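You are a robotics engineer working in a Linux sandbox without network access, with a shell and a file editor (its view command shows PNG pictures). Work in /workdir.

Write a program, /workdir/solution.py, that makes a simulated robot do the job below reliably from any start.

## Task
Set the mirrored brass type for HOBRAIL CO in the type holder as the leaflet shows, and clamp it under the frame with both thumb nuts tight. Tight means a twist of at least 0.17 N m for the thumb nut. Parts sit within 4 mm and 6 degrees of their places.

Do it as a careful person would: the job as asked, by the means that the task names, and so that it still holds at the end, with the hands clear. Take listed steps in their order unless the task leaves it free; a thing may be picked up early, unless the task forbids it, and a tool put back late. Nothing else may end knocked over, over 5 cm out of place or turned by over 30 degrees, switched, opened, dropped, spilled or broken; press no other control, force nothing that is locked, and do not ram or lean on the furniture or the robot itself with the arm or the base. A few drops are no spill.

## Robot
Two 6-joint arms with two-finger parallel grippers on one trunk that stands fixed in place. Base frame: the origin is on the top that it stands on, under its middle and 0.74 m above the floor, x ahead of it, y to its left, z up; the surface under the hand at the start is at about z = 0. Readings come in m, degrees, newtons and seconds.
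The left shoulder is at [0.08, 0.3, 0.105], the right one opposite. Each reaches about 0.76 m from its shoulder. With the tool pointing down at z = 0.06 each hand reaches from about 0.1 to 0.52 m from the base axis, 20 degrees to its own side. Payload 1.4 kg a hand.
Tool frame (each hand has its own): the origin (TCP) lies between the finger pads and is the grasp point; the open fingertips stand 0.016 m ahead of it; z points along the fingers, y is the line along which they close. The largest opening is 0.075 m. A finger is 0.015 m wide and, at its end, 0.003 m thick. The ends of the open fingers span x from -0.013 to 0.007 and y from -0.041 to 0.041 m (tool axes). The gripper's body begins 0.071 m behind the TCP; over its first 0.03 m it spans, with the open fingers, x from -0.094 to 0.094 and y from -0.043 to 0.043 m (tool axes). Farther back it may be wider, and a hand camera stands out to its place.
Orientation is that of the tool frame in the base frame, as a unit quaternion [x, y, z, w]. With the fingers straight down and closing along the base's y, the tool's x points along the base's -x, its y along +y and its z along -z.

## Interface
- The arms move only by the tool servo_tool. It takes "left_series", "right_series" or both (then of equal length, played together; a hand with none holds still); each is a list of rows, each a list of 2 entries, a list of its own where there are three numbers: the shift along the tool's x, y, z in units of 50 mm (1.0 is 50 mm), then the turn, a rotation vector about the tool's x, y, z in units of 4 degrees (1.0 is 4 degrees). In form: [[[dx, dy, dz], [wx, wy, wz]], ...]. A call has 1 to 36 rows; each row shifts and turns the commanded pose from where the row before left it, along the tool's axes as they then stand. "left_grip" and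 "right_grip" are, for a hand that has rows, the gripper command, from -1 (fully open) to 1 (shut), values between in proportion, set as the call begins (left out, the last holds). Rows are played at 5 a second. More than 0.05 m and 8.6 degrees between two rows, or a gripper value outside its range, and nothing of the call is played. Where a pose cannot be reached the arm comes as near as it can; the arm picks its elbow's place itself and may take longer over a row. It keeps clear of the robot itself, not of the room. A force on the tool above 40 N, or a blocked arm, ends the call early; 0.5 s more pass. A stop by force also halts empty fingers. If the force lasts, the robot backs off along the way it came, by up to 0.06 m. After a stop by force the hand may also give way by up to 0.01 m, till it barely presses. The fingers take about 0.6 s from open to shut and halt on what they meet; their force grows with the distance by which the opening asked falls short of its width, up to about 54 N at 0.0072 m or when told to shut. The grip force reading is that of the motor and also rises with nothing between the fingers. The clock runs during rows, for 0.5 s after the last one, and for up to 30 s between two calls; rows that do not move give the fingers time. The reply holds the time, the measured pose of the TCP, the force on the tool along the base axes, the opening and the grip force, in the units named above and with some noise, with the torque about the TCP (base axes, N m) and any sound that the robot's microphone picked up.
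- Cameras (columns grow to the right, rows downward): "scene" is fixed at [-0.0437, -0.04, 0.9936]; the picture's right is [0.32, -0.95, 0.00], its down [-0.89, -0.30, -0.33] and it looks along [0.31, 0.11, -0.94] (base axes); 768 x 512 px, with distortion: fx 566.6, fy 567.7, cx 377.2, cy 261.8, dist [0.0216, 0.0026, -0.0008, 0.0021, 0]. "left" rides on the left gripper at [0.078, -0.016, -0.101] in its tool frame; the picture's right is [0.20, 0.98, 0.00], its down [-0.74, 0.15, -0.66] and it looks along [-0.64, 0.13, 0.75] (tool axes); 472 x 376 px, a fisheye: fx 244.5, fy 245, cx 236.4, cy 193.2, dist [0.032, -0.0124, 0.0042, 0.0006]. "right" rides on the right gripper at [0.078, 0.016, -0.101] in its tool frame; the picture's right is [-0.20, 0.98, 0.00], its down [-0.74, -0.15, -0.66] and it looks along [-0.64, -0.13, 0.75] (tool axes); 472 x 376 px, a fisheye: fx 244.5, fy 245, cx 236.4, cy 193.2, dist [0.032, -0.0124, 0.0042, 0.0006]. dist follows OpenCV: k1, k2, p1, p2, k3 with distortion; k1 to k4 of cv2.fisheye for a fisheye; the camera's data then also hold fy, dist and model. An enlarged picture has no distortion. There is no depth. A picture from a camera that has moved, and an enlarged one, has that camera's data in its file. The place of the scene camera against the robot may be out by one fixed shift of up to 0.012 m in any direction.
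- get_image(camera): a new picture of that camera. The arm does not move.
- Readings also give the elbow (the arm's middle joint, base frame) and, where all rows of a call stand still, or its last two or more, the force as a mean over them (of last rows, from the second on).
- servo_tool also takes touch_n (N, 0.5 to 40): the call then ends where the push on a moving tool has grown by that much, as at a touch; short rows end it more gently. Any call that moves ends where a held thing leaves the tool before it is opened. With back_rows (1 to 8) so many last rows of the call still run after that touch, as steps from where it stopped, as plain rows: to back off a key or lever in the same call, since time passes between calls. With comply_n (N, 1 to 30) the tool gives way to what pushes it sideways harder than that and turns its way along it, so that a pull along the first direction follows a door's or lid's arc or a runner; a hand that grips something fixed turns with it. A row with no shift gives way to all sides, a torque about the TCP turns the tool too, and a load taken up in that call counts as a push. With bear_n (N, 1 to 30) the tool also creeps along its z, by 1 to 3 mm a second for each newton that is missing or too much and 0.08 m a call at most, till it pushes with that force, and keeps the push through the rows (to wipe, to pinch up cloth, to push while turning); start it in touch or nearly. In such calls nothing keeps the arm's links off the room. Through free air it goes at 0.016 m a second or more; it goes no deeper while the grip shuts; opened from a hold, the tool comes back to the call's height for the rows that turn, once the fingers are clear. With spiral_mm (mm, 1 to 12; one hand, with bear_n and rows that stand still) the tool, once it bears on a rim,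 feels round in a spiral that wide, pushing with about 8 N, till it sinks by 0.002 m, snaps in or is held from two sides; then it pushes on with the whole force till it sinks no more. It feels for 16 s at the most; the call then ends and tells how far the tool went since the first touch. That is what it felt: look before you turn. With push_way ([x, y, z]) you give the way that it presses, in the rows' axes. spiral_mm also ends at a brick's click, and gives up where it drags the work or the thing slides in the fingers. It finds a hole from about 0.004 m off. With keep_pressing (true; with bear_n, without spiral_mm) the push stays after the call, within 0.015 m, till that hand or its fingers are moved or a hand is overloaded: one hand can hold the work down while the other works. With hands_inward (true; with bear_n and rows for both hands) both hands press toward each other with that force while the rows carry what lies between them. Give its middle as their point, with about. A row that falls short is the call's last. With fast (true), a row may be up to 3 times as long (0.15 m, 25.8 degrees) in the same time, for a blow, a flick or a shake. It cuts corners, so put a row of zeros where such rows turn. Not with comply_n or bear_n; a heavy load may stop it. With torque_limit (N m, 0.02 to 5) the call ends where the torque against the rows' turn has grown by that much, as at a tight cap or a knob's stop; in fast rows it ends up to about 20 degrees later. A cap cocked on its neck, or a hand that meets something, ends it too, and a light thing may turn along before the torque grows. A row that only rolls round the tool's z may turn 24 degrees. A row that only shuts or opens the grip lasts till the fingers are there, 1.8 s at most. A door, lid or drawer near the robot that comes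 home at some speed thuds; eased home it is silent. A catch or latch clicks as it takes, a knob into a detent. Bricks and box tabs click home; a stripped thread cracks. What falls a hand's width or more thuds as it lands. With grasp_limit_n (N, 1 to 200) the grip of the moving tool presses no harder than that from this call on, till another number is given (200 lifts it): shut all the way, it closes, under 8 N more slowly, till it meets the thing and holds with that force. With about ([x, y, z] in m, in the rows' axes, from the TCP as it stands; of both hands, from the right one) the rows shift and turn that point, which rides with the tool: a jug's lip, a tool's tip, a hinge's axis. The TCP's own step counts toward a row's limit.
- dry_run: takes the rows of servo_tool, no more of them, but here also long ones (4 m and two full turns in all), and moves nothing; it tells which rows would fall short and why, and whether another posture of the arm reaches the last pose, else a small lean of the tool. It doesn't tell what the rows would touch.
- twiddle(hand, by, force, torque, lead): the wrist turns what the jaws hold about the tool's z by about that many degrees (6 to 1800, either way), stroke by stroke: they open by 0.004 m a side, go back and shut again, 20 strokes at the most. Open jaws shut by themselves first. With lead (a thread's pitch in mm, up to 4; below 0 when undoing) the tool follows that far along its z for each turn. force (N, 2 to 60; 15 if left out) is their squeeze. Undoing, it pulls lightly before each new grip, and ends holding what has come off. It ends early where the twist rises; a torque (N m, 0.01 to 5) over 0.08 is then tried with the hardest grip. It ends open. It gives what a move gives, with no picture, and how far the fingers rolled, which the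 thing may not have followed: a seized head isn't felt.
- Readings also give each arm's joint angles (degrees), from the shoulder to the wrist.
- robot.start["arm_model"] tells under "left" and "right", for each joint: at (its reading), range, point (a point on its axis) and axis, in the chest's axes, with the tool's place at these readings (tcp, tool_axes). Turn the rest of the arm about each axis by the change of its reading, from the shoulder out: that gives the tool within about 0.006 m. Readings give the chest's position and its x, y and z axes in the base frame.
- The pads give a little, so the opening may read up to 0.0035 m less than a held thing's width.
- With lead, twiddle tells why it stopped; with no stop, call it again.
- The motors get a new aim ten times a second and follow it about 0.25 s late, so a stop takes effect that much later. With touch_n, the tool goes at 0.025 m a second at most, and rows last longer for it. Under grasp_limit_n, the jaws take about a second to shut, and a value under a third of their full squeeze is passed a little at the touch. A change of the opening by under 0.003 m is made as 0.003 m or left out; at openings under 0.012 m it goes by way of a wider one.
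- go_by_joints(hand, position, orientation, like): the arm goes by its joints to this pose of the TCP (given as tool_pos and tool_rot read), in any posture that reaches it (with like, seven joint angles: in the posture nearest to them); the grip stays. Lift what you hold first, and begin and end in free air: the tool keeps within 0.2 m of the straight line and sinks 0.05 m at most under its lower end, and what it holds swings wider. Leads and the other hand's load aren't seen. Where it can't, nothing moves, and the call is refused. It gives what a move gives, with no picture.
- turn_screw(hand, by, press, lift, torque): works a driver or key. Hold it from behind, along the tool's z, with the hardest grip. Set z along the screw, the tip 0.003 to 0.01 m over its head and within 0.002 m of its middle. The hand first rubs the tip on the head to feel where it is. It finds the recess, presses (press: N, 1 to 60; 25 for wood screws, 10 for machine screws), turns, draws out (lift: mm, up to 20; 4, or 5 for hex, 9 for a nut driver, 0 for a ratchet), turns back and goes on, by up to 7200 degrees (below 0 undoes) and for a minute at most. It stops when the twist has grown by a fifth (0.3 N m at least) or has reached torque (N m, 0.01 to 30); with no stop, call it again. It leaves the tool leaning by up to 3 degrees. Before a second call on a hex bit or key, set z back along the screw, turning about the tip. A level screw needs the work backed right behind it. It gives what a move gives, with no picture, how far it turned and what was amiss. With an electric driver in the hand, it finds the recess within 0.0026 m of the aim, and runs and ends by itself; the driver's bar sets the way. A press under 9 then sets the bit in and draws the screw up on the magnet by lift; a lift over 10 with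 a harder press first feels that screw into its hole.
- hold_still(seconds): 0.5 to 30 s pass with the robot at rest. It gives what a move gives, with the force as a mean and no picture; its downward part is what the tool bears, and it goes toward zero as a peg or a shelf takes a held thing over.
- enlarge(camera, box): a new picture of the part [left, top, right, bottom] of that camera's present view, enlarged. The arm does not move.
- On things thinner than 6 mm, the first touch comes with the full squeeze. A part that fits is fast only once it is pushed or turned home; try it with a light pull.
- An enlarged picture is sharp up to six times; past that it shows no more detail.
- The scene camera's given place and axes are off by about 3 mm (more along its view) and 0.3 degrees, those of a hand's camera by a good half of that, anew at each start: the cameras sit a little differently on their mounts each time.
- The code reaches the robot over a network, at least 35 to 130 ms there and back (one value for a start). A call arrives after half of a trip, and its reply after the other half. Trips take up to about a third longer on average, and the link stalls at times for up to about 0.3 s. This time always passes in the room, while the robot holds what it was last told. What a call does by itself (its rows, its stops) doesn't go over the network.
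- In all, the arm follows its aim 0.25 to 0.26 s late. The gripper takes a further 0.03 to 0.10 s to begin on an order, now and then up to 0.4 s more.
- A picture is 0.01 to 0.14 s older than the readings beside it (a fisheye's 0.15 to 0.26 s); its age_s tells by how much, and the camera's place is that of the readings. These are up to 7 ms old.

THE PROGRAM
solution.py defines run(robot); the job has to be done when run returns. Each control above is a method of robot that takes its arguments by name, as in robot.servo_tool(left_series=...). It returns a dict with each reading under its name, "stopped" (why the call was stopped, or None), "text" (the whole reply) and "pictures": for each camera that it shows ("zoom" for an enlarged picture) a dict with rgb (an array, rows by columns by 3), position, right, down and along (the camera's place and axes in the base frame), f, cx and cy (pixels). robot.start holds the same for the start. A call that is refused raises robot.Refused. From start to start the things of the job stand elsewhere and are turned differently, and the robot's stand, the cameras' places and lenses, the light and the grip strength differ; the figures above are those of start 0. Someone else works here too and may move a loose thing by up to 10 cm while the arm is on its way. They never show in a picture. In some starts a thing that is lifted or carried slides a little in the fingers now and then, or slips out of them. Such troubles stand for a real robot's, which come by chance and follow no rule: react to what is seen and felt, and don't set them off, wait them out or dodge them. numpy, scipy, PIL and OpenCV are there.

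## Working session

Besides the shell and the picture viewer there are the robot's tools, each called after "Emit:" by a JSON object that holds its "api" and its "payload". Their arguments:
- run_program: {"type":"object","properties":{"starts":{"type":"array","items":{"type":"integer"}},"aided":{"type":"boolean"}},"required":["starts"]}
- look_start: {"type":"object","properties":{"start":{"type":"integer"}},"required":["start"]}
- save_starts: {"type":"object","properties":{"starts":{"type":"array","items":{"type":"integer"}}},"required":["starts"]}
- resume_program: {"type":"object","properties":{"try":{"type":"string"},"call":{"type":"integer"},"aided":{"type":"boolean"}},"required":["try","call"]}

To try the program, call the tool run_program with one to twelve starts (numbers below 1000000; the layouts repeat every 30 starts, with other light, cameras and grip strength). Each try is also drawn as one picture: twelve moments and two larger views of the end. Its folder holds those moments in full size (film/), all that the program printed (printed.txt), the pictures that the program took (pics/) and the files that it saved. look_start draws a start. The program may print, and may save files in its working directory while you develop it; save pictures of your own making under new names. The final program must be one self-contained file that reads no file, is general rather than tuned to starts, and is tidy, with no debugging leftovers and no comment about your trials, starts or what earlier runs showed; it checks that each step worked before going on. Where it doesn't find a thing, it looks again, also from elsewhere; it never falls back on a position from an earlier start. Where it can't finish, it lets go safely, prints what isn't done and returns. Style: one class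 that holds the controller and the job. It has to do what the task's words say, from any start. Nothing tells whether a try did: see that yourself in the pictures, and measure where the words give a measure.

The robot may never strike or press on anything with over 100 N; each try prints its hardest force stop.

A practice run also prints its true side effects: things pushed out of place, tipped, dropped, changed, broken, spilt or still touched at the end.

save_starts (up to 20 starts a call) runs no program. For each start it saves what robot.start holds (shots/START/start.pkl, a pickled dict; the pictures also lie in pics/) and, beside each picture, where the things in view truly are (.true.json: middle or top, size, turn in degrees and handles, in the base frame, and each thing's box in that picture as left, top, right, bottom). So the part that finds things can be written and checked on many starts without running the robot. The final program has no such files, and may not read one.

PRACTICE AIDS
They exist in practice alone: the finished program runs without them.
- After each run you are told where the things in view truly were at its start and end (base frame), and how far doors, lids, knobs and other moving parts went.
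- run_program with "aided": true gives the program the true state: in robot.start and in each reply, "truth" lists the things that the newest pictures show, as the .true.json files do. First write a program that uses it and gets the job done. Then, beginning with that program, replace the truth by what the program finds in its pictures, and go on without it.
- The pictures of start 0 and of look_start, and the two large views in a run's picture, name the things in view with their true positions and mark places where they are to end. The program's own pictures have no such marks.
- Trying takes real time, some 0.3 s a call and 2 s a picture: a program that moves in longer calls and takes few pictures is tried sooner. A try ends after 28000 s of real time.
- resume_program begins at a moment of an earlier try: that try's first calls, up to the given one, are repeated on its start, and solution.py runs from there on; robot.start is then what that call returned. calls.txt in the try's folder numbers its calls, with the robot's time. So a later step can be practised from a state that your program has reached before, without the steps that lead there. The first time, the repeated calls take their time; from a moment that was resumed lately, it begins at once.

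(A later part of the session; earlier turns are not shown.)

Emit:
{"api": "run_program", "payload": {"starts": [22,25,26,52], "aided": true}}

```text
start 22: the program ran to its end; ended at 1109 s after 640 calls; force stops 0; side effects: none; picture: runs/071_start22/film.png
truly, at the start (base frame, m): type holder middle [0.275, 0.09, 0.03], turned -90.0 degrees; letter h block middle [0.307, -0.286, 0.024], turned -43.0 degrees; letter o block middle [0.291, 0.441, 0.024], turned 151.0 degrees; letter b block middle [0.347, -0.161, 0.024], turned 3.0 degrees; letter r block middle [0.349, 0.402, 0.024], turned 37.0 degrees; letter a block middle [0.245, 0.337, 0.024], turned -15.0 degrees; letter i block middle [0.33, 0.061, 0.024], turned -110.0 degrees; letter l block middle [0.367, -0.081, 0.024], turned 150.0 degrees; spacer block middle [0.154, 0.301, 0.007], turned -21.0 degrees; letter c block middle [0.286, -0.229, 0.024], turned -7.0 degrees; letter o block middle [0.442, 0.222, 0.024], turned -153.0 degrees; clamp frame middle [0.38, 0.09, 0.024], turned -90.0 degrees; thumb nut middle [0.409, 0.272, 0.02], turned -124.0 degrees; thumb nut middle [0.431, 0.056, 0.02], turned 8.0 degrees; type board middle [0.345, 0.09, 0.01], turned -90.0 degrees; blue t-shirt middle [0.282, -0.519, 0.032], its own corners (two of the hem, then the upper outer ends) [[0.361, -0.515, 0.001], [0.289, -0.523, 0.001], [0.233, -0.421, 0.001], [0.337, -0.596, 0.001]], the middle of its top edge [0.198, -0.497, 0.005], 20% lying open
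truly, at the end (base frame, m): type holder middle [0.275, 0.09, 0.03], turned -90.0 degrees; letter h block middle [0.275, 0.012, 0.036], turned 90.0 degrees; letter o block middle [0.291, 0.441, 0.024], turned 151.0 degrees; letter b block middle [0.275, 0.049, 0.036], turned -90.0 degrees; letter r block middle [0.275, 0.065, 0.036], turned -90.0 degrees; letter a block middle [0.275, 0.085, 0.036], turned -90.0 degrees; letter i block middle [0.275, 0.102, 0.036], turned -90.0 degrees; letter l block middle [0.275, 0.115, 0.036], turned -90.0 degrees; spacer block middle [0.134, 0.389, 0.007], turned 16.0 degrees; letter c block middle [0.286, -0.229, 0.024], turned -7.0 degrees; letter o block middle [0.275, 0.031, 0.036], turned 90.0 degrees; clamp frame middle [0.38, 0.09, 0.024], turned -90.0 degrees; thumb nut middle [0.409, 0.272, 0.02], turned -123.0 degrees; thumb nut middle [0.431, 0.056, 0.02], turned 8.0 degrees; blue t-shirt middle [0.282, -0.519, 0.032], its own corners (two of the hem, then the upper outer ends) [[0.361, -0.515, 0.001], [0.289, -0.523, 0.001], [0.233, -0.421, 0.001], [0.337, -0.596, 0.001]], the middle of its top edge [0.198, -0.497, 0.005], 20% lying open

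start 25: the program ran to its end; ended at 1240 s after 809 calls; force stops 0; side effects: type nut1 is still touched; picture: runs/071_start25/film.png
truly, at the start (base frame, m): type holder middle [0.211, 0.092, 0.03], turned -94.0 degrees; letter h block middle [0.295, -0.194, 0.024], turned 56.0 degrees; letter o block middle [0.289, 0.52, 0.024], turned 124.0 degrees; letter b block middle [0.354, -0.204, 0.024], turned -148.0 degrees; letter r block middle [0.419, 0.408, 0.024], turned 78.0 degrees; letter a block middle [0.265, 0.338, 0.024], turned -30.0 degrees; letter i block middle [0.295, 0.143, 0.024], turned 160.0 degrees; letter l block middle [0.296, 0.249, 0.024], turned -69.0 degrees; spacer block middle [0.243, 0.38, 0.024], turned -67.0 degrees; letter c block middle [0.333, -0.135, 0.024], turned 91.0 degrees; letter o block middle [0.446, 0.273, 0.024], turned 71.0 degrees; clamp frame middle [0.38, 0.14, 0.024], turned -90.0 degrees; thumb nut middle [0.483, 0.138, 0.02], turned -107.0 degrees; thumb nut middle [0.468, -0.012, 0.02], turned -120.0 degrees; type board middle [0.345, 0.14, 0.01], turned -90.0 degrees; blue t-shirt middle [0.282, -0.469, 0.032], its own corners (two of the hem, then the upper outer ends) [[0.361, -0.465, 0.001], [0.289, -0.473, 0.001], [0.233, -0.371, 0.001], [0.337, -0.546, 0.001]], the middle of its top edge [0.198, -0.447, 0.005], 20% lying open
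truly, at the end (base frame, m): type holder middle [0.21, 0.092, 0.03], turned -94.0 degrees; letter h block middle [0.205, 0.014, 0.036], turned 86.0 degrees; letter o block middle [0.216, 0.167, 0.036], turned 86.0 degrees; letter b block middle [0.208, 0.051, 0.036], turned -95.0 degrees; letter r block middle [0.209, 0.068, 0.036], turned -94.0 degrees; letter a block middle [0.21, 0.087, 0.036], turned -94.0 degrees; letter i block middle [0.212, 0.104, 0.036], turned 86.0 degrees; letter l block middle [0.213, 0.117, 0.036], turned -94.0 degrees; spacer block middle [0.214, 0.13, 0.036], turned 86.0 degrees; letter c block middle [0.215, 0.147, 0.036], turned -94.0 degrees; letter o block middle [0.206, 0.033, 0.036], turned 85.0 degrees; clamp frame middle [0.21, 0.092, 0.038], turned -94.0 degrees; thumb nut middle [0.483, 0.138, 0.02], turned -107.0 degrees; thumb nut middle [0.202, -0.023, 0.049], turned -134.0 degrees; type board middle [0.345, 0.14, 0.01], turned -90.0 degrees; type leaflet middle [0.615, 0.14, 0.133], turned -90.0 degrees

start 26: the program ran to its end; ended at 1305 s after 735 calls; force stops 0; side effects: none; picture: runs/071_start26/film.png
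truly, at the start (base frame, m): type holder middle [0.238, 0.107, 0.03], turned -60.0 degrees; letter h block middle [0.199, -0.204, 0.024], turned 122.0 degrees; letter o block middle [0.324, 0.444, 0.024], turned 168.0 degrees; letter b block middle [0.471, -0.191, 0.024], turned -33.0 degrees; letter r block middle [0.448, 0.37, 0.024], turned 55.0 degrees; letter a block middle [0.206, 0.282, 0.024], turned 61.0 degrees; letter i block middle [0.435, -0.11, 0.024], turned -18.0 degrees; letter l block middle [0.432, -0.062, 0.024], turned -174.0 degrees; spacer block middle [0.288, 0.316, 0.024], turned -94.0 degrees; letter c block middle [0.257, -0.3, 0.024], turned -103.0 degrees; letter o block middle [0.492, 0.143, 0.024], turned -22.0 degrees; clamp frame middle [0.38, 0.09, 0.024], turned -90.0 degrees; thumb nut middle [0.455, 0.189, 0.02], turned 59.0 degrees; thumb nut middle [0.487, -0.049, 0.02], turned -29.0 degrees; type board middle [0.345, 0.09, 0.01], turned -90.0 degrees; blue t-shirt middle [0.282, -0.519, 0.032], its own corners (two of the hem, then the upper outer ends) [[0.361, -0.515, 0.001], [0.289, -0.523, 0.001], [0.233, -0.421, 0.001], [0.337, -0.596, 0.001]], the middle of its top edge [0.198, -0.497, 0.005], 20% lying open
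truly, at the end (base frame, m): type holder middle [0.238, 0.107, 0.03], turned -60.0 degrees; letter h block middle [0.277, 0.039, 0.036], turned 120.0 degrees; letter o block middle [0.201, 0.173, 0.036], turned 120.0 degrees; letter b block middle [0.259, 0.072, 0.036], turned -60.0 degrees; letter r block middle [0.25, 0.086, 0.036], turned -60.0 degrees; letter a block middle [0.241, 0.102, 0.036], turned -60.0 degrees; letter i block middle [0.232, 0.117, 0.036], turned 120.0 degrees; letter l block middle [0.226, 0.128, 0.036], turned -60.0 degrees; spacer block middle [0.219, 0.141, 0.036], turned 120.0 degrees; letter c block middle [0.211, 0.155, 0.036], turned -60.0 degrees; letter o block middle [0.267, 0.056, 0.036], turned -60.0 degrees; clamp frame middle [0.238, 0.106, 0.038], turned -60.0 degrees; thumb nut middle [0.455, 0.189, 0.02], turned 59.0 degrees; thumb nut middle [0.295, 0.007, 0.049], turned 145.0 degrees; type board middle [0.345, 0.09, 0.01], turned -90.0 degrees; blue t-shirt middle [0.282, -0.519, 0.032], its own corners (two of the hem, then the upper outer ends) [[0.361, -0.515, 0.001], [0.289, -0.523, 0.001], [0.233, -0.421, 0.001], [0.337, -0.596, 0.001]], the middle of its top edge [0.198, -0.497, 0.005], 20% lying open

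start 52: the program ran to its end; ended at 981 s after 602 calls; force stops 0; side effects: none; picture: runs/071_start52/film.png
truly, at the start (base frame, m): type holder middle [0.275, 0.09, 0.03], turned -90.0 degrees; letter h block middle [0.307, -0.286, 0.024], turned -43.0 degrees; letter o block middle [0.291, 0.441, 0.024], turned 151.0 degrees; letter b block middle [0.347, -0.161, 0.024], turned 3.0 degrees; letter r block middle [0.349, 0.402, 0.024], turned 37.0 degrees; letter a block middle [0.245, 0.337, 0.024], turned -15.0 degrees; letter i block middle [0.33, 0.061, 0.024], turned -110.0 degrees; letter l block middle [0.367, -0.081, 0.024], turned 150.0 degrees; spacer block middle [0.154, 0.301, 0.007], turned -21.0 degrees; letter c block middle [0.286, -0.229, 0.024], turned -7.0 degrees; letter o block middle [0.442, 0.222, 0.024], turned -153.0 degrees; clamp frame middle [0.38, 0.09, 0.024], turned -90.0 degrees; thumb nut middle [0.409, 0.272, 0.02], turned -124.0 degrees; thumb nut middle [0.431, 0.056, 0.02], turned 8.0 degrees; type board middle [0.345, 0.09, 0.01], turned -90.0 degrees; blue t-shirt middle [0.282, -0.519, 0.032], its own corners (two of the hem, then the upper outer ends) [[0.361, -0.515, 0.001], [0.289, -0.523, 0.001], [0.233, -0.421, 0.001], [0.337, -0.596, 0.001]], the middle of its top edge [0.198, -0.497, 0.005], 20% lying open
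truly, at the end (base frame, m): type holder middle [0.275, 0.09, 0.03], turned -90.0 degrees; letter h block middle [0.275, 0.012, 0.036], turned 90.0 degrees; letter o block middle [0.291, 0.441, 0.024], turned 151.0 degrees; letter b block middle [0.275, 0.049, 0.036], turned -90.0 degrees; letter r block middle [0.275, 0.065, 0.036], turned -90.0 degrees; letter a block middle [0.275, 0.085, 0.036], turned -90.0 degrees; letter i block middle [0.275, 0.102, 0.036], turned -90.0 degrees; letter l block middle [0.275, 0.115, 0.036], turned -90.0 degrees; spacer block middle [0.154, 0.301, 0.007], turned -21.0 degrees; letter c block middle [0.286, -0.229, 0.024], turned -7.0 degrees; letter o block middle [0.275, 0.031, 0.036], turned 90.0 degrees; clamp frame middle [0.38, 0.09, 0.024], turned -90.0 degrees; thumb nut middle [0.409, 0.272, 0.02], turned -123.0 degrees; thumb nut middle [0.431, 0.056, 0.02], turned 8.0 degrees
```

```bash
cd /workdir; ls; ls runs | tail -20; wc -l src/*.py; cat dev/full.py | head -60; cat dev/ev.sh dev/issues.sh
```

```text
dev
pics
runs
shots
solution.py
src
start0
069_start73
069_start74
069_start77
069_start78
069_start79
069_start94
070_start20
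070_start21
070_start22
070_start23
070_start24
070_start25
070_start26
070_start27
070_start28
070_start29
071_start22
071_start25
071_start26
071_start52
   359 src/a_head.py
   208 src/b_arm.py
   285 src/c_vision.py
   379 src/d_find.py
   370 src/e_plan.py
   188 src/f_job.py
   110 src/g_nuts.py
   147 src/h_run.py
  2046 total
import sys; sys.path.insert(0,'/workdir/dev')
from harness import *
def run(robot):
    s=Dev(robot); s.cut=1000; t=time.time()
    undone=s.work(); s.withdraw(); s.log('END',undone,f'{time.time()-t:.0f}s'); print(undone)
#!/bin/bash
grep -E "${2:-DROP|inspect|spot|PLAN|GIVEUP|RAKE|SET|SEARCH|LINE|RECOVER|STOP|REACH|LONG|FRAME|load|locate scene}" $1/dbg.txt | sed -E 's/array\(//g; s/ +/ /g; s/\.([], ])/\1/g' | cut -c1-${W:-140}
#!/bin/bash
# only the unusual events of each run
for d in "$@"; do echo "== $d $(grep -E 'END' $d/dbg.txt | cut -c1-100) $(tail -3 $d/printed.txt | grep -iE 'error|Traceback' )"; grep -E "RECOVER|CALIB .* False|mount .* False|REGAIN|SLID|LINE False|RAKE|GIVEUP|SET .* False|STOP|REACH|FRAME False|NUT (start )?False|LONG .* False|SEARCHED False|PLAN.* None [0-9]|load False" $d/dbg.txt | grep -vE "STOP twiddle|torque grew|the twist|load False w 0|SET .* False.*XX" | sed -E 's/array\(//g; s/ +/ /g; s/\.([], ])/\1/g' | cut -c1-${W:-130} | head -${N:-14}; done
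```

```bash
cd /workdir; cat src/e_plan.py
```

```text
    # ---- Planning ----

    def efforts(self, hand, targets, openings, obstacles):
        """How awkward each tool pose is among the obstacles; infinite where it can't be taken."""
        slacks = np.minimum(self.solve(hand, targets)[1], self.solve(hand, pose([0, 0, 42]) @ targets)[1] + 3)
        result = np.full(len(targets), np.inf)
        for i in np.flatnonzero(slacks >= 5):
            points = carry(targets[i], hand_points(openings[i]))
            low = points[points[:, 2] < max(60, points[:, 2].min() + 1)]
            ground = low[:, 2] - BOARD_TOP * (self.off_board(low) < 3)
            doubt = 0.05 * np.maximum(0, np.linalg.norm(low - targets[i, :3, 3], axis=1) - 30)
            room = min(clearance(points, self.walls).min() - 5, (np.minimum(clearance(low, obstacles), ground + 1) - doubt).min())
            if room >= 2:
                lean = np.degrees(np.arccos(min(1, -targets[i, 2, 2])))
                misses = sum(np.linalg.norm(difference(targets[i], miss)) < 14 for miss in self.arms[hand].misses)
                result[i] = (lean / 25) ** 2 + 6 / slacks[i] + 2 / room + misses ** 3
        return result

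    @staticmethod
    def eased(part, where, grasp):
        """Where to let go of a part that is to lie at a pose: a hand that would lean far lets it fall the last degrees."""
        tool = where @ grasp
        lean = np.degrees(np.arctan2(tool[2, 0], -tool[2, 2]))
        tilted = nudged(where, np.r_[0, 0, 0, -tool[:3, 1] * np.sign(lean) * np.clip(abs(lean) - 30, 0, 15)])
        before, after = carry(where, part.shape.corners), carry(tilted, part.shape.corners)
        return pose([*(before - after).mean(0)[:2], before[:, 2].min() - after[:, 2].min()]) @ tilted

    def holds(self, part, where, purpose="take"):
        """The effort of each (hand, grasp number) that can take a part at a pose, lay it there or set it in the holder."""
        targets = where @ np.array([grasp.pose for grasp in part.shape.grasps])
        numbers = np.flatnonzero((targets[:, 2, 2] < -0.58) & (abs(targets[:, 2, 1]) < 0.16))
        grasps = {number: part.shape.grasps[number] for number in numbers if part.shape.grasps[number].final or purpose != "set"}
        if not grasps:
            return {}
        targets = np.array([(self.eased(part, where, grasp.pose) if purpose == "lay" else where) @ grasp.pose
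                            for grasp in grasps.values()])
        openings = [grasp.width + 14 for grasp in grasps.values()]
        obstacles = [planes for planes in self.obstacles(part) if purpose != "set" and clearance(where[None, :3, 3], [planes])[0] < 170]
        return {(hand, number): effort for hand in HANDS
                for number, effort in zip(grasps, self.efforts(hand, targets, openings, obstacles)) if effort < np.inf}

    def reaches(self, points):
        """The distances of points from the two arms' bases."""
        return np.array([np.linalg.norm(points[:, :2] - arm.points[0, :2], axis=1) for arm in self.arms.values()])

    def free_spots(self, part, shunned=None):
        """A few clear places on the board, well away from a shunned point: near each arm and between the two."""
        grid = carry(self.board, list(itertools.product(range(-390, 391, 15), range(-100, 136, 15), [0])))
        room, reach = clearance(grid + [0, 0, 9], self.obstacles(part) + [solid(rest) for rest in self.rests]), self.reaches(grid)
        crowding = 8 * np.maximum(0, 55 - room) + 1e4 * (room < 30)
        if shunned is not None:
            crowding += 1e4 * (np.linalg.norm(grid - shunned, axis=1) < 190)
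        spots = []
        for strain in (abs(reach - 270).max(0), abs(reach - 270).max(0), abs(reach[0] - 260), abs(reach[1] - 260)):
            spots.append(grid[np.argmin(strain + crowding)])
            crowding = crowding + 1e4 * (np.linalg.norm(grid - spots[-1], axis=1) < 60)
        return spots

    def plan(self, part, seat):
        """The first move on the easiest way to a seat: its hand, its grasp and where to put the part down, if at all."""
        goals = self.holds(part, self.holder.pose @ seat, "set")
        twins = [part.pose @ pose(turn=[0, 0, yaw]) for yaw in range(0, 360, part.shape.period or 30)]
        starts = [(where, self.holds(part, where)) for where in twins]

        def link(first, second):
            return min(((first[key] + second[key], key) for key in first if key in second), default=(np.inf, None))

        def best_of(stops):
            moves = [(cost + effort, key, where, stop) for stop, efforts, cost in stops for where, here in starts
                     for effort, key in [link(here, efforts)]]
            return min(moves, key=lambda move: move[0])

        best = best_of([(None, goals, 0)])
        for rests in (part.shape.rests[:1], part.shape.rests) if part.shape.small else ():
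            if best[0] < (3.5 if len(rests) == 1 else np.inf):
                break
            stops = [pose(spot, [0, 0, yaw]) @ rest for spot in self.free_spots(part) for rest in rests for yaw in range(0, 360, 30)]
            takes, lays = ([self.holds(part, stop, purpose) for stop in stops] for purpose in ("take", "lay"))
            remaining = dict(goals)
            for _ in range(4):
                costs = [2 + link(efforts, remaining)[0] for efforts in takes]
                for efforts, cost in zip(lays, costs):
                    remaining.update({key: effort + cost for key, effort in efforts.items() if effort + cost < remaining.get(key, np.inf)})
            best = min(best, best_of(list(zip(stops, lays, costs))), key=lambda move: move[0])
        cost, key, where, stop = best
        if cost > 30:
            return None
        part.pose = where
        return Record(hand=key[0], grasp=part.shape.grasps[key[1]], stop=stop)

    # ---- Picking and carrying ----

    def around(self, hand, part, where, margin):
        """The points that a picture of a part should hold; of a long one, the stretch from the camera to past the fingers."""
        if part.shape.small:
            return carry(where, box_corners(part.shape.corners.min(0) - margin, part.shape.corners.max(0) + margin))
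        tool = self.tool(hand)
        eye, tip = carry(tool, [self.arms[hand].mount[:3, 3], TIP])
        ahead = rotation([0, 0, heading(-tool[:3, 0])])
        ends = np.array([eye - ahead[:, 0] * 15, tip + ahead[:, 0] * (margin + 35)])
        ends[:, 2] = where[2, 3] + part.shape.plane
        return np.vstack([ends + ahead[:, 1] * side for side in (-36, 36)])

    def look_at(self, hand, part, place, turn):
        """The pose of a lying part as this hand's camera sees it now; None if it is not where it was."""
        view = self.shoot(hand, self.around(hand, part, part.pose, 20))
        found = view and self.locate(view, part, part.pose, place, turn)
        if not found or found.share < 0.25 or found.strain > 7 or self.judge(found) < (0.56 if part.shape.small else 0.45):
            return None
        if part.askew and (self.settled(part, found.pose) - found.pose)[2, 3] > 9:
            self.phantoms.append(carry(part.pose, part.shape.corners).mean(0))
            return None
        seen = self.absorb(found)
        part.pose = self.settled(part, seen)
        return seen

    def settled(self, part, seen):
        """The pose in which a part seen so must lie on the floor under it."""
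        if part.askew:
            corners = carry(seen, part.shape.corners)
            return pose([0, 0, max(0, min(self.floors(corners.mean(0))) - corners[:, 2].min())]) @ seen
        spins = [pose(turn=[0, 0, yaw]) for yaw in range(0, 360, 360 if part.shape.period else 30)]
        rest = max((rest @ spin for rest in part.shape.rests for spin in spins), key=lambda rest: rest[2, :3] @ seen[2, :3])
        if part.shape.period == 0:
            seen = seen @ pose(turn=[0, 0, (heading(seen[2]) - heading(rest[2])) * (abs(rest[2, 2]) < 0.5)])
        middle = carry(seen, part.shape.corners).mean(0)
        floor = min(self.floors(middle), key=lambda floor: abs(floor + rest[2, 3] - seen[2, 3]))
        flat = pose([0, 0, floor + part.raised], [0, 0, heading((seen @ inverse(rest))[:3, 0])]) @ rest
        flat[:2, 3] += (middle - carry(flat, part.shape.corners).mean(0))[:2]
        return flat

    def close_on(self, hand, part, grasp):
        """Shuts the fingers round a part, aiming by the hand's camera on the way down; returns the grasp as last seen."""
        self.make_way(hand)
        self.grip(hand, grasp.width + 14)
        self.travel(hand, pose([0, 0, 45]) @ part.pose @ grasp.pose)
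        for height, place, turn in ((18, 4, 4), (1, 2, 2)):
            for _ in range(3):
                seen = self.look_at(hand, part, place, turn)
                if seen is None:
                    return None
                target = pose([0, 0, height]) @ seen @ grasp.pose
                if height > 1 or np.linalg.norm(difference(target, self.tool(hand))[:2]) < 2.5:
                    break
                self.move(hand, pose([0, 0, 17]) @ target)
            self.move(hand, target, step=8)
        for attempt in range(5):
            if self.state["stopped"]:
                return None
            seen = self.look_at(hand, part, 2, 2)
            if seen is None or attempt == 4 or (abs(difference(seen @ grasp.pose, self.tool(hand))[:3]) < [1.3, 1.3, 1]).all():
                break
            self.move(hand, seen @ grasp.pose)
        actual = inverse(part.pose if seen is None else seen) @ self.tool(hand)
        self.grip(hand, 0, grasp_limit_n=30 if part.shape.small else 200)
        self.play(hand, [STILL] * 2)
        return actual

    def pick(self, hand, part, grasp, lift=45):
        """Takes a part and lifts it; tells whether it is held."""
        arm, actual = self.arms[hand], self.close_on(hand, part, grasp)
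        if actual is not None and self.opening(hand) < 6:
            self.phantoms.append(carry(part.pose, part.shape.corners).mean(0))
        if actual is None or abs(self.opening(hand) + 0.6 - grasp.width) > 2:
            return False
        arm.load, arm.grasp, part.raised, part.askew = part, self.squared(actual, grasp), 0.0, False
        self.shift(hand, [0, 0, lift], step=10)
        return self.check_load(hand)

    @staticmethod
    def squared(actual, grasp):
        """The grasp once the closing pads have centred the part and turned it flat against them."""
        error = difference(inverse(actual), inverse(grasp.pose))
        return inverse(nudged(inverse(grasp.pose), error * [1, 0, 1, 0, 1, 0]))

    def check_load(self, hand, view=None):
        """Measures how the held part sits in the fingers, in a given picture only if it has slid; tells whether it is there."""
        arm, tool = self.arms[hand], self.tool(hand)
        part, guess, given = arm.load, tool @ inverse(arm.grasp), view is not None
        if self.opening(hand) < 6:
            return False
        view = view or self.shoot(hand, self.around(hand, part, guess, 12))
        occluders = view.blockers + self.obstacles(part)

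        def freedom(slide, tilt):
            return spread_along(tool, [slide, 0.8, slide, 0.5, tilt, 0.5])

        near = self.fit(view, part.shape, guess, freedom(0.6, 1) if given else freedom(1.5, 3), occluders)
        if given and (near is None or near.score > 0.72):
            return True
        starts = [pose([0, 0, -drop]) @ guess for drop in (0, 4, 8, 12)]
        far = self.best_fit(view, part.shape, guess, freedom(4, 8), occluders, starts[:4 if near is None or near.score < 0.8 else 1])
        if far and far.score > max(0.5, near.score + (0.12 if given else 0.02) if near else 0):
            arm.grasp = inverse(far.pose) @ tool
        elif near and near.score > 0.5 and not given:
            arm.grasp = inverse(near.pose) @ tool
        elif not given:
            return False
        return True

    def release(self, hand, width):
        """Opens the fingers a little and lifts them clear."""
        self.grip(hand, width + 9)
        self.arms[hand].load = None
        self.shift(hand, [0, 0, 40], step=10)

    def put_down(self, hand, where):
        """Sets the held part down at a free place and looks how it then lies."""
        arm = self.arms[hand]
        part, width = arm.load, self.opening(hand)
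        self.travel(hand, pose([0, 0, 40]) @ self.eased(part, where, arm.grasp) @ arm.grasp)
        if self.check_load(hand) or self.opening(hand) > 6:
            target = self.eased(part, where, arm.grasp) @ arm.grasp
            self.move(hand, pose([0, 0, 7]) @ target, step=10)
            self.move(hand, pose([0, 0, -3]) @ target, step=3)
        part.pose = self.settled(part, self.tool(hand) @ inverse(arm.grasp))
        self.release(hand, width)
        if part.shape.small:
            self.lose(part)
            self.take_stock(hand, part.trace, 25)
        elif self.look_at(hand, part, 3, 2) is None:
            self.find_long(part)

    def give_up(self, hand, part, shunned=None):
        """Frees the hand of a part, and forgets where the part is unless it is seen put down."""
        arm = self.arms[hand]
        if arm.load is not part or self.opening(hand) < 6:
            self.lose(part, self.tool(hand)[:3, 3])
            self.release(hand, part.shape.width + 5)
            return
        held = self.tool(hand) @ inverse(arm.grasp)
        ways = [resting(part.shape.corners, turn_of(where)) for where in (self.settled(part, held), held)]
        if part is self.frame:
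            places = [self.frame_home @ pose(turn=[0, 0, yaw - heading(held[:3, 0])]) for yaw in (0, 180)]
            part.raised = self.frame_home[2, 3] - BOARD_TOP
        else:
            places = [pose(spot, [0, 0, yaw]) for spot in self.free_spots(part, shunned) for yaw in range(0, 360, 30)]
        stops = [place @ way for way in ways for place in places]
        targets = np.array([self.eased(part, stop, arm.grasp) @ arm.grasp for stop in stops])
        efforts = self.efforts(hand, targets, [round(self.opening(hand)) + 14] * len(stops), self.obstacles(part))
        self.put_down(hand, stops[int(np.argmin(efforts + np.repeat([0, 9], len(places))))])

    # ---- Cramped parts ----

    def rough_grasp(self, part):
        """The easiest hand and grasp that get the fingers round a part, or a bar of the frame, square to its faces or not."""
        bars = [box_corners((-8, side * WINDOW_SIZE[1] / 2, 0), (8, side * FRAME_SIZE[1] / 2, FRAME_SIZE[2])) for side in (-1, 1)]
        handles, depth = ([part.shape.corners], 9) if part.shape.small else (bars, 13)
        grasps, faults = [], []
        for handle, lean, yaw, roll, short in itertools.product(handles, (0, 14, 26, 35, 43), range(0, 360, 15), range(0, 360, 15), (0, 5)):
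            slant = pointing_down([0, 0, 0], heading(part.pose[:3, 0]) + yaw, lean) @ pose(turn=[0, 0, roll])
            if abs(slant[2, 1]) < 0.4 and (lean or not yaw) and (part.shape.small or abs(slant[:3, 1] @ part.pose[:3, 0]) < 0.08):
                corners = carry(part.pose, handle)
                floor, top, width = corners[:, 2].min(), corners[:, 2].max(), round(np.ptp(corners @ slant[:3, 1]))
                drop = abs(slant[2, 1]) * (width / 2 + 10) + abs(slant[2, 0]) * 6
                tip = np.r_[corners.mean(0)[:2] - short * slant[:2, 2], max(floor + 2 + drop, top - depth)]
                if tip[2] < top - 4:
                    grasps.append(Record(pose=inverse(part.pose) @ pose(tip) @ slant @ pose(-TIP), width=width))
                    faults.append(8 * abs(slant[2, 1]) + short / 4 + width / 8)
        targets, openings = part.pose @ np.array([grasp.pose for grasp in grasps]), [grasp.width + 14 for grasp in grasps]
        costs = np.array([self.efforts(hand, targets, openings, self.obstacles(part)) + faults for hand in HANDS])
        arm, number = np.unravel_index(costs.argmin(), costs.shape)
        return (HANDS[arm], grasps[number]) if costs.min() < 100 else None

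    def draw_out(self, part):
        """Takes a part out of a cramped place and sets it down at a free one; tells whether a hand could try."""
        choice = self.rough_grasp(part)
        if choice is None:
            return False
        hand, grasp = choice
        arm = self.arms[hand]
        arm.misses.append(part.pose @ grasp.pose)
        actual = self.close_on(hand, part, grasp)
        if actual is not None and self.opening(hand) > 8:
            arm.load, arm.grasp, part.raised, part.askew = part, actual, 0.0, False
            self.shift(hand, [0, 0, 45], step=10)
        self.give_up(hand, part)
        return True

    def tracks(self, part):
        """Straight ways for a fingertip that pushes a part toward more room, best first."""
        corners, obstacles = carry(part.pose, part.shape.corners), self.obstacles(part) + self.walls
        middle, tracks = np.r_[corners.mean(0)[:2], corners[:, 2].min() + 6], []
        for bearing, length in itertools.product(range(0, 360, 15), (40, 70, 100)):
            steps = np.r_[-25, np.linspace(0, length, length // 15 + 1), length + 16]
            track = middle + np.outer(steps, rotation([0, 0, bearing])[:, 0])
            edge = self.off_board(track[1:]) * (1 if middle[2] < BOARD_TOP else -1)
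            room = np.minimum(clearance(track[1:] + [0, 0, 3], obstacles), edge)
            crowding = max(0, 180 - self.reaches(track[-1:]).min()) + 2 * max(0, 35 - room[-1])
            if room.min() > min(17, room[0] - 1.5):
                tracks.append((crowding + 0.2 * length + 10 * self.random.random(), track[:-1]))
        return [track for _, track in sorted(tracks, key=lambda entry: entry[0])]

    def sweep_for(self, part):
        """A hand and the tool poses through which it can push a part toward more room; None if there are none."""
        slants = np.array([pointing_down([0, 0, 0], yaw, lean) @ pose(turn=[0, 0, roll]) @ pose(-TIP) for lean in (0, 20, 36, 45, 54)
                           for yaw in range(0, 360 if lean else 1, 15) for roll in range(0, 360, 15)])
        for track, hand in itertools.product(self.tracks(part), self.nearer_first(part.pose[:3, 3])):
            # The tool swings along with the arm, so that it keeps its lean toward the arm's base.
            frames = np.array([pose(point, [0, 0, heading(point - self.arms[hand].points[0])]) for point in track])
            options, costs = slants, np.zeros(len(slants))
            for number, frame in enumerate(frames):
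                if len(options):
                    among = self.obstacles(part) if number else self.obstacles()
                    costs = np.maximum(costs, self.efforts(hand, frame @ options, [6] * len(options), among))
                    options, costs = options[costs < 12], costs[costs < 12]
            if len(options):
                return hand, frames @ options[np.argmin(costs)]
        return None

    def rake(self, part):
        """Pushes a part that no grasp can take some way with the fingertips; tells whether a hand could try."""
        sweep = self.sweep_for(part)
        if sweep is None:
            return False
        (hand, way), before = sweep, part.pose
        self.arms[hand].misses.append(way[0])
        self.make_way(hand)
        self.grip(hand, 40)
        self.travel(hand, pose([0, 0, 42]) @ way[0])
        seen = self.look_at(hand, part, 4, 4)
        way = way if seen is None else pose((seen - before)[:3, 3]) @ way
        self.grip(hand, 6)
        self.move(hand, pose([0, 0, 20]) @ way[0], step=6)
        self.move(hand, *way, step=4)
        self.shift(hand, [0, 0, 42], step=10)
        self.lose(part, carry(way[-1], TIP))
        return True

    def make_room(self, part):
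        """Takes the loose parts around a cramped one to free places; tells whether there were any."""
        moved = False
        for other in self.loose():
            if other is not part and other.pose is not None and np.linalg.norm((other.pose - part.pose)[:2, 3]) < 150:
                takes = self.holds(other, other.pose)
                if takes:
                    hand, number = min(takes, key=takes.get)
                    self.pick(hand, other, other.shape.grasps[number])
                    self.give_up(hand, other, part.pose[:3, 3])
                    moved = True
        return moved

    # ---- Fetching ----

    def fetch(self, part, seat):
        """Gets a part into a hand that can take it to its seat, by way of free places if need be; returns that hand."""
        for _ in range(25):
            if self.state["t"] > self.deadline:
                break
            if part.pose is None and not (self.search(part) if part.shape.small else self.find_long(part)):
                return None
            move = self.plan(part, seat)
            if move is None:
                if not (self.make_room(part) or self.draw_out(part) or part.shape.small and self.rake(part)):
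                    self.lose(part)
                    self.phantoms.append(part.trace)
                continue
            target, askew = part.pose @ move.grasp.pose, part.askew
            if not self.pick(move.hand, part, move.grasp):
                self.arms[move.hand].misses.append(target)
                self.give_up(move.hand, part)
            elif askew and part is self.frame:
                # Only from its rests does the frame come level into the fingers.
                self.give_up(move.hand, part)
            elif move.stop is None:
                return move.hand
            else:
                self.put_down(move.hand, move.stop)
        return None
```

```bash
cd /workdir; cat src/f_job.py src/h_run.py
```

```text
    # ---- Working in the holder ----

    def see_holder(self, hand, margin=10, learn=False, bare=False):
        """A fit of the holder, bare or with what is set in it, through this hand's camera; None if it is not where it was."""
        holder = self.holder
        shape, members = (holder.shape, [holder]) if bare else self.assembly(holder)
        view = self.shoot(hand, self.around(hand, holder, holder.pose, margin))
        if view and self.arms[hand].load is not None and not self.check_load(hand, view):
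            return None
        found = view and self.best_fit(view, shape, holder.pose, self.view_spread(view, holder.pose, 1 + learn, 0.3),
                                       view.blockers + self.obstacles(*members), [self.arms[hand].holder_seen])
        if not found or found.score < 0.42 or found.strain > 7:
            return None
        if learn:
            found.pose = self.absorb(found)
            holder.pose = self.levelled(found.pose, BOARD_TOP)
        self.arms[hand].holder_seen = found.pose
        return found

    def approach(self, hand, goal, margin):
        """Carries the held part to a pose in the holder's frame; tells whether the part and the holder then show."""
        arm = self.arms[hand]
        for _ in range(2):
            self.travel(hand, self.holder.pose @ goal @ arm.grasp, 100 if arm.load.shape.small else 115)
            if not self.check_load(hand):
                return False
            if self.see_holder(hand, margin, learn=arm.load.shape.small):
                return True
            if not self.find_long(self.holder):
                return False
            self.make_way(hand)
        return False

    def held_in(self, hand, frame):
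        """The pose of the held part in another pose's frame."""
        return inverse(frame) @ self.tool(hand) @ inverse(self.arms[hand].grasp)

    def align(self, hand, goal, tolerance, tries=5):
        """Brings the held part to a pose in the holder's frame; returns the holder's pose as last seen."""
        for attempt in range(tries):
            found = self.see_holder(hand)
            if not found:
                return None
            if attempt == tries - 1 or (abs(difference(goal, self.held_in(hand, found.pose))) < tolerance).all():
                return found.pose
            self.move(hand, found.pose @ goal @ self.arms[hand].grasp, step=8)

    def lead(self, hand, holder, *goals, **options):
        """Leads the held part through poses in the holder's frame; returns its pose there as then seen."""
        self.move(hand, *[holder @ goal @ self.arms[hand].grasp for goal in goals], step=2.5, **options)
        found = self.see_holder(hand)
        return self.held_in(hand, found.pose) if found else None

    def line_end(self):
        """Where the set line ends, and where it would end without gaps."""
        done = [block for block in self.blocks if block.seat is not None]
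        packed = sum(block.shape.width for block in done) - SLOT_SIZE[0] / 2
        return max(packed, done[-1].seat[0, 3] + done[-1].shape.width / 2) if done else packed, packed

    @staticmethod
    def in_slot(x, y=0.0, z=SLOT_FLOOR, roll=0.0, pitch=0.0):
        """A block's pose in the holder's frame."""
        return pose([x, y, z], rotation([roll, pitch, 0]) @ rotation([0, 0, 180]))

    def tip_in(self, hand, start, entry, side):
        """Tips the held block into the slot, one edge first; returns the holder's pose if the block got in."""
        at, rim, roll, offset, pitch = self.in_slot, HOLDER_SIZE[2], 12 * side, 3 * side, 2 * (entry != start)
        holder = self.align(hand, at(start, offset, 29, roll), [2.5, 1.3, 2, 2, 2, 1])
        if holder is None:
            return None
        low = rim - 1.5
        now = self.lead(hand, holder, at(entry, offset, 28.5, roll, pitch), at(entry, offset, low, roll, pitch))
        while now is not None and now[2, 3] > rim - 0.3 and low > rim - 6:
            low -= 2
            now = self.lead(hand, holder, at(entry, offset, low, roll, pitch), onward=True)
        across = at(entry, -9 * side, low - 1, roll, pitch)
        now = self.lead(hand, holder, across, across, at(entry, -8 * side, low - 6, roll * 0.8, pitch),
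                        at(entry, -3 * side, low - 9, 0, 2), at(entry, 0, low - 12, 0, 2), onward=True)
        if now is not None and now[2, 3] > rim - 4 and abs(now[1, 3]) < 1.5:
            shake = [at(start + x, y, low - 15, 0, 2) for x, y in ((0, 4), (2, 0), (0, -4), (-2, 0), (0, 0))]
            now = self.lead(hand, holder, *shake, onward=True)
        if now is not None and now[2, 3] < rim - 3 and abs(now[1, 3]) < 1.8:
            return holder
        self.move(hand, holder @ at(start, 0, 38) @ self.arms[hand].grasp, step=5, onward=True)
        return None

    def set_block(self, hand, block, attempt):
        """Puts the held block in the slot and slides it against the line."""
        arm, half, at = self.arms[hand], block.shape.width / 2, self.in_slot
        end, packed = self.line_end()
        home, tight = packed + half, SLOT_SIZE[0] / 2 - end - 2 * half < 14
        start = end + half + (5 if tight else 8)

        def ease(side):
            return min(7, self.solve(hand, self.holder.pose @ at(home, 0, HOLDER_SIZE[2], 12 * side) @ arm.grasp)[1])

        side = max((1, -1) if attempt % 2 else (-1, 1), key=ease)
        if not self.approach(hand, at(start, 3 * side, 60, 12 * side), 60):
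            return False
        if not 11 < carry(arm.grasp, TIP)[2] < 21 or arm.grasp[2, 2] > -0.75:
            return False
        self.move(hand, self.holder.pose @ at(start, 3 * side, 44, 12 * side) @ arm.grasp, step=8)
        if self.align(hand, at(start, 3 * side, 43, 12 * side), [2.5, 2.5, 4, 2, 2, 1.5]) is None:
            return False
        holder = self.tip_in(hand, start, home - 5 if tight else start, side)
        if holder is None:
            return False
        height, before = SLOT_FLOOR + 4.5, np.inf
        for push in (8, 12, 16, 20):
            now = self.lead(hand, holder, at(home - push, 0, height, 0, 3), onward=True)
            if now is None or now[0, 3] < home + 1.3 or now[0, 3] > before - 0.5:
                break
            height, before = height + np.clip(SLOT_FLOOR + 4.5 - now[2, 3], -3, 2), now[0, 3]
        now = self.lead(hand, holder, *[at(home - push - 3, 0, SLOT_FLOOR - depth, 0, 3) for depth in (5, 1)], onward=True)
        if now is None or now[2, 3] > SLOT_FLOOR + 7.5 or abs(now[1, 3]) > 1.8 or now[0, 3] > end + half + 10:
            self.move(hand, holder @ at(start, 0, 45) @ arm.grasp, step=5, onward=True)
            return False
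        block.seat = at(end + half)
        self.release(hand, HEAD_DEPTH)
        return True

    def measure_line(self, hand):
        """Measures how the set blocks stand, as far as they show from where the hand is; tells whether the newest does."""
        seen = self.see_holder(hand, 130, learn=True, bare=True) or self.see_holder(hand, 130, learn=True)
        if not seen:
            return False
        line, view = [block for block in self.blocks if block.seat is not None], seen.view
        widths = np.array([block.shape.width + 0.04 for block in line])
        homes = np.cumsum(widths) - widths / 2 + 0.2 - SLOT_SIZE[0] / 2
        slacks, shows = [], False
        for block, home in zip(line, homes):
            slack, occluders = block.seat[0, 3] - home, view.blockers + self.obstacles(*line)
            occluders += [planes for other in line if other is not block for planes in placed(other.shape.solids, seen.pose @ other.seat)]
            guesses = [seen.pose @ self.in_slot(home + offset) for offset in np.arange(0, slack + (14 if block is line[-1] else 3), 3.5)]
            fits = [self.fit(view, block.shape, guess, spread_along(guess, [2, 0.6, 0.2, 0.2, 0.2, 1.5]), occluders) for guess in guesses]
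            found = max((found for found in fits if found and found.share > 0.25), key=self.judge, default=None)
            shows = found is not None and self.judge(found) > 0.55
            if shows:
                where = inverse(seen.pose) @ found.pose
                slack, block.seat = where[0, 3] - home, pose([*where[:2, 3], SLOT_FLOOR], [0, 0, heading(where[:3, 0])])
            slacks.append(slack)
        # No block stands farther from its place than the one after it, and hairline gaps are none.
        gaps = np.diff(np.minimum.accumulate(slacks[::-1])[::-1].clip(0), prepend=0)
        for block, x in zip(line, homes + np.cumsum(gaps * (gaps > 1.3))):
            block.seat[0, 3] = x
        return shows

    def check_line(self, hand, newest):
        """Looks, from elsewhere if need be, whether the newest block stands in the line."""
        self.shift(hand, [0, 0, 40], **{hand + "_grip": -1})
        for _ in range(3):
            if self.measure_line(hand):
                return True
            views = list(self.vantages(hand, self.whereabouts(newest)[:3, 3], (125,), 12))
            if views:
                self.travel(hand, views[self.random.integers(len(views))], 120)
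        self.lose(newest, self.whereabouts(newest)[:3, 3])
        newest.seat = None
        return False

    def set_frame(self, hand):
        """Lowers the held frame over the studs and the type, circling lightly wherever it sits on them."""
        arm, seat = self.arms[hand], HOLDER_SIZE[2]

        def at(z, offset=(0, 0), yaw=0.0):
            return pose([*offset, z], [0, 0, yaw])

        if not self.approach(hand, at(62), 10) or self.align(hand, at(48), [2, 2, 3, 1, 1, 0.6]) is None:
            return False
        for attempt in range(12):
            offset = self.random.normal(0, 0.8, 2) * (attempt > 2)
            holder = self.align(hand, at(40.5, offset), [0.7, 0.6, 1.5, 1, 0.6, 0.25], 6)
            now = holder if holder is None else self.lead(hand, holder, at(31, offset))
            if now is not None and now[2, 3] > STUD_TOP - 2.5:
                circling = [at(31, offset + 5 * np.array([np.cos(angle), np.sin(angle)]), 0.7 * np.sin(2.5 * angle))
                            for angle in np.linspace(0, 4 * np.pi, 17)]
                now = self.lead(hand, holder, *circling, at(31, offset), at(27, offset), onward=True)
            if now is None:
                return False
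            if now[2, 3] < STUD_TOP - 2.5:
                now = self.lead(hand, holder, at(seat - 4, offset), onward=True)
                if now is not None and now[2, 3] < seat + 6.5:
                    self.frame.seat = at(seat)
                    self.release(hand, FRAME_SIZE[1])
                    return True
            self.move(hand, holder @ at(42, offset) @ arm.grasp, step=4, onward=True)
            self.check_load(hand)
        return False

    # ---- The job ----

    def prepare(self):
        """Finds the board, the holder and the frame, calibrates both arms on them and finds the small parts."""
        if not self.find_board():
            return False
        self.walls = self.surroundings()
        if not self.find_long(self.holder) or not self.find_long(self.frame):
            return False
        self.frame_home = self.frame.pose
        self.rests = [carry(self.frame.pose, box_corners((x - 5, -30, -FRAME_REST), (x + 5, 30, 0))) for x in (-82, 82)]
        self.walls += [solid(rest) for rest in self.rests]
        if not self.calibrate():
            return False
        self.search(*self.loose())
        self.draw_holder()
        return True

    def draw_holder(self):
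        """Moves the holder a little way out if it stands too close to an arm's base to work in."""
        holder, obstacles = self.holder, self.obstacles(self.holder) + [solid(rest) for rest in self.rests]
        rim = np.vstack([np.linspace(*edge, 25) for edge in outline(rectangle(*HOLDER_SIZE[:2], 5))])

        def cramp(where):
            return max(0, 165 - self.reaches(carry(where, [[x, 0, 0] for x in np.linspace(-STUD_X, STUD_X, 9)])).min())

        if cramp(holder.pose) < 15:
            return
        steps = [np.array([x, y, 0, 0, 0, yaw]) for x in range(0, 36, 5) for y in range(-30, 31, 10) for yaw in range(-18, 19, 3)]
        steps = [step for step in steps if np.hypot(*step[:2]) <= 35 and clearance(carry(nudged(holder.pose, step), rim), obstacles).min() > 14]
        steps.sort(key=lambda step: cramp(nudged(holder.pose, step)) + 0.1 * np.linalg.norm(step))
        here = self.holds(holder, holder.pose)
        for goal in [nudged(holder.pose, step) for step in steps[:10]]:
            there = self.holds(holder, goal)
            shared = [key for key in here if key in there]
            if shared and cramp(goal) < cramp(holder.pose) - 10:
                hand, number = min(shared, key=lambda key: here[key] + there[key])
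                if self.pick(hand, holder, holder.shape.grasps[number], lift=18):
                    for height in (8, 5, -3):
                        self.move(hand, pose([0, 0, height]) @ goal @ self.arms[hand].grasp, step=4)
                    holder.pose = goal
                self.release(hand, holder.shape.width + 5)
                if self.look_at(hand, holder, 5, 3) is None:
                    self.find_long(holder)
                return

    def choose(self, part, place):
        """Of like loose parts, lets this one be the one that lies nearest to a place."""
        twins = [other for other in self.loose() if other.shape is part.shape]
        ranked = sorted(twins, key=lambda other: np.inf if other.pose is None else np.linalg.norm(other.pose[:3, 3] - place))
        for other, whereabouts in zip(twins, [(other.pose, other.trace, other.askew) for other in ranked]):
            other.pose, other.trace, other.askew = whereabouts

    def add_block(self, block):
        self.choose(block, carry(self.holder.pose, [self.line_end()[0] - 100, 0, 0]))
        for attempt in range(6):
            hand = self.fetch(block, self.in_slot(self.line_end()[0] + block.shape.width / 2 + 2, 0, SLOT_FLOOR + 4))
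            if hand is None:
                return False
            if not (self.set_block(hand, block, attempt) or self.opening(hand) > 6 and self.set_block(hand, block, attempt + 1)):
                self.give_up(hand, block)
            elif self.check_line(hand, block):
                return True
        return False

    def add_frame(self):
        for _ in range(3):
            hand = self.fetch(self.frame, pose([0, 0, HOLDER_SIZE[2] + 4]))
            if hand is None:
                return False
            if self.set_frame(hand):
                return True
            self.give_up(hand, self.frame)
        return False

    def add_nut(self, nut, x):
        for _ in range(3):
            if nut.hand is None:
                self.choose(nut, carry(self.holder.pose, [3 * x, 0, 0]))
                hand = self.fetch(nut, pose([x, 0, STUD_TOP]))
                if hand is None:
                    return False
                if not self.start_nut(hand, nut, x):
                    self.give_up(hand, nut)
                    if nut.pose is not None or not self.on_stud(hand, nut, x):
                        continue
                nut.hand = hand
            hand = nut.hand
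            self.make_way(hand)
            tight = self.tighten(hand, nut, x)
            self.release(hand, nut.shape.width + 6)
            return tight
        return False

    def recover(self):
        """Frees the hands, and looks afresh at all that is not yet set."""
        self.withdraw()
        if self.frame_home is not None:
            for part in (self.holder, self.frame):
                if part.seat is None:
                    self.find_long(part)
            self.calibrate()
            for part in self.loose():
                if part.pose is not None:
                    self.lose(part)

    def persist(self, name, step, *arguments):
        """Does a step, up to three times while its time lasts; tells whether it worked."""
        self.deadline = self.state["t"] + STEP_SECONDS
        for again in range(3):
            if self.state["t"] > self.deadline:
                break
            try:
                if again:
                    self.recover()
                if step(*arguments):
                    return True
            except Exception as error:
                print(f"Trouble with the {name}: {error!r}")
        return False

    def work(self):
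        """Does the steps in their order; returns the names of those that are not done."""
        steps = [("search for the parts", self.prepare)]
        steps += [("spacer" if block.shape.name == "_" else "letter " + block.shape.name, self.add_block, block) for block in self.blocks]
        steps += [("frame", self.add_frame)]
        nuts = [(side + " nut", self.add_nut, nut, x) for side, nut, x in zip(("right", "left"), self.nuts, (-STUD_X, STUD_X))]
        for number, step in enumerate(steps):
            if not self.persist(*step):
                return [name for name, *_ in steps[number:] + nuts]
        return [step[0] for step in nuts if not self.persist(*step)]

    def withdraw(self):
        """Puts down whatever is held and takes both hands clear."""
        for hand, arm in self.arms.items():
            if arm.load is not None:
                self.give_up(hand, arm.load)
        for hand in sorted(HANDS, key=lambda hand: abs(self.tool(hand)[1, 3])):
            self.park(hand)


def run(robot):
    setter = TypeSetter(robot)
    undone = setter.work()
    setter.withdraw()
    print("Not done: " + ", ".join(undone) if undone else "The type is set and clamped.")
```

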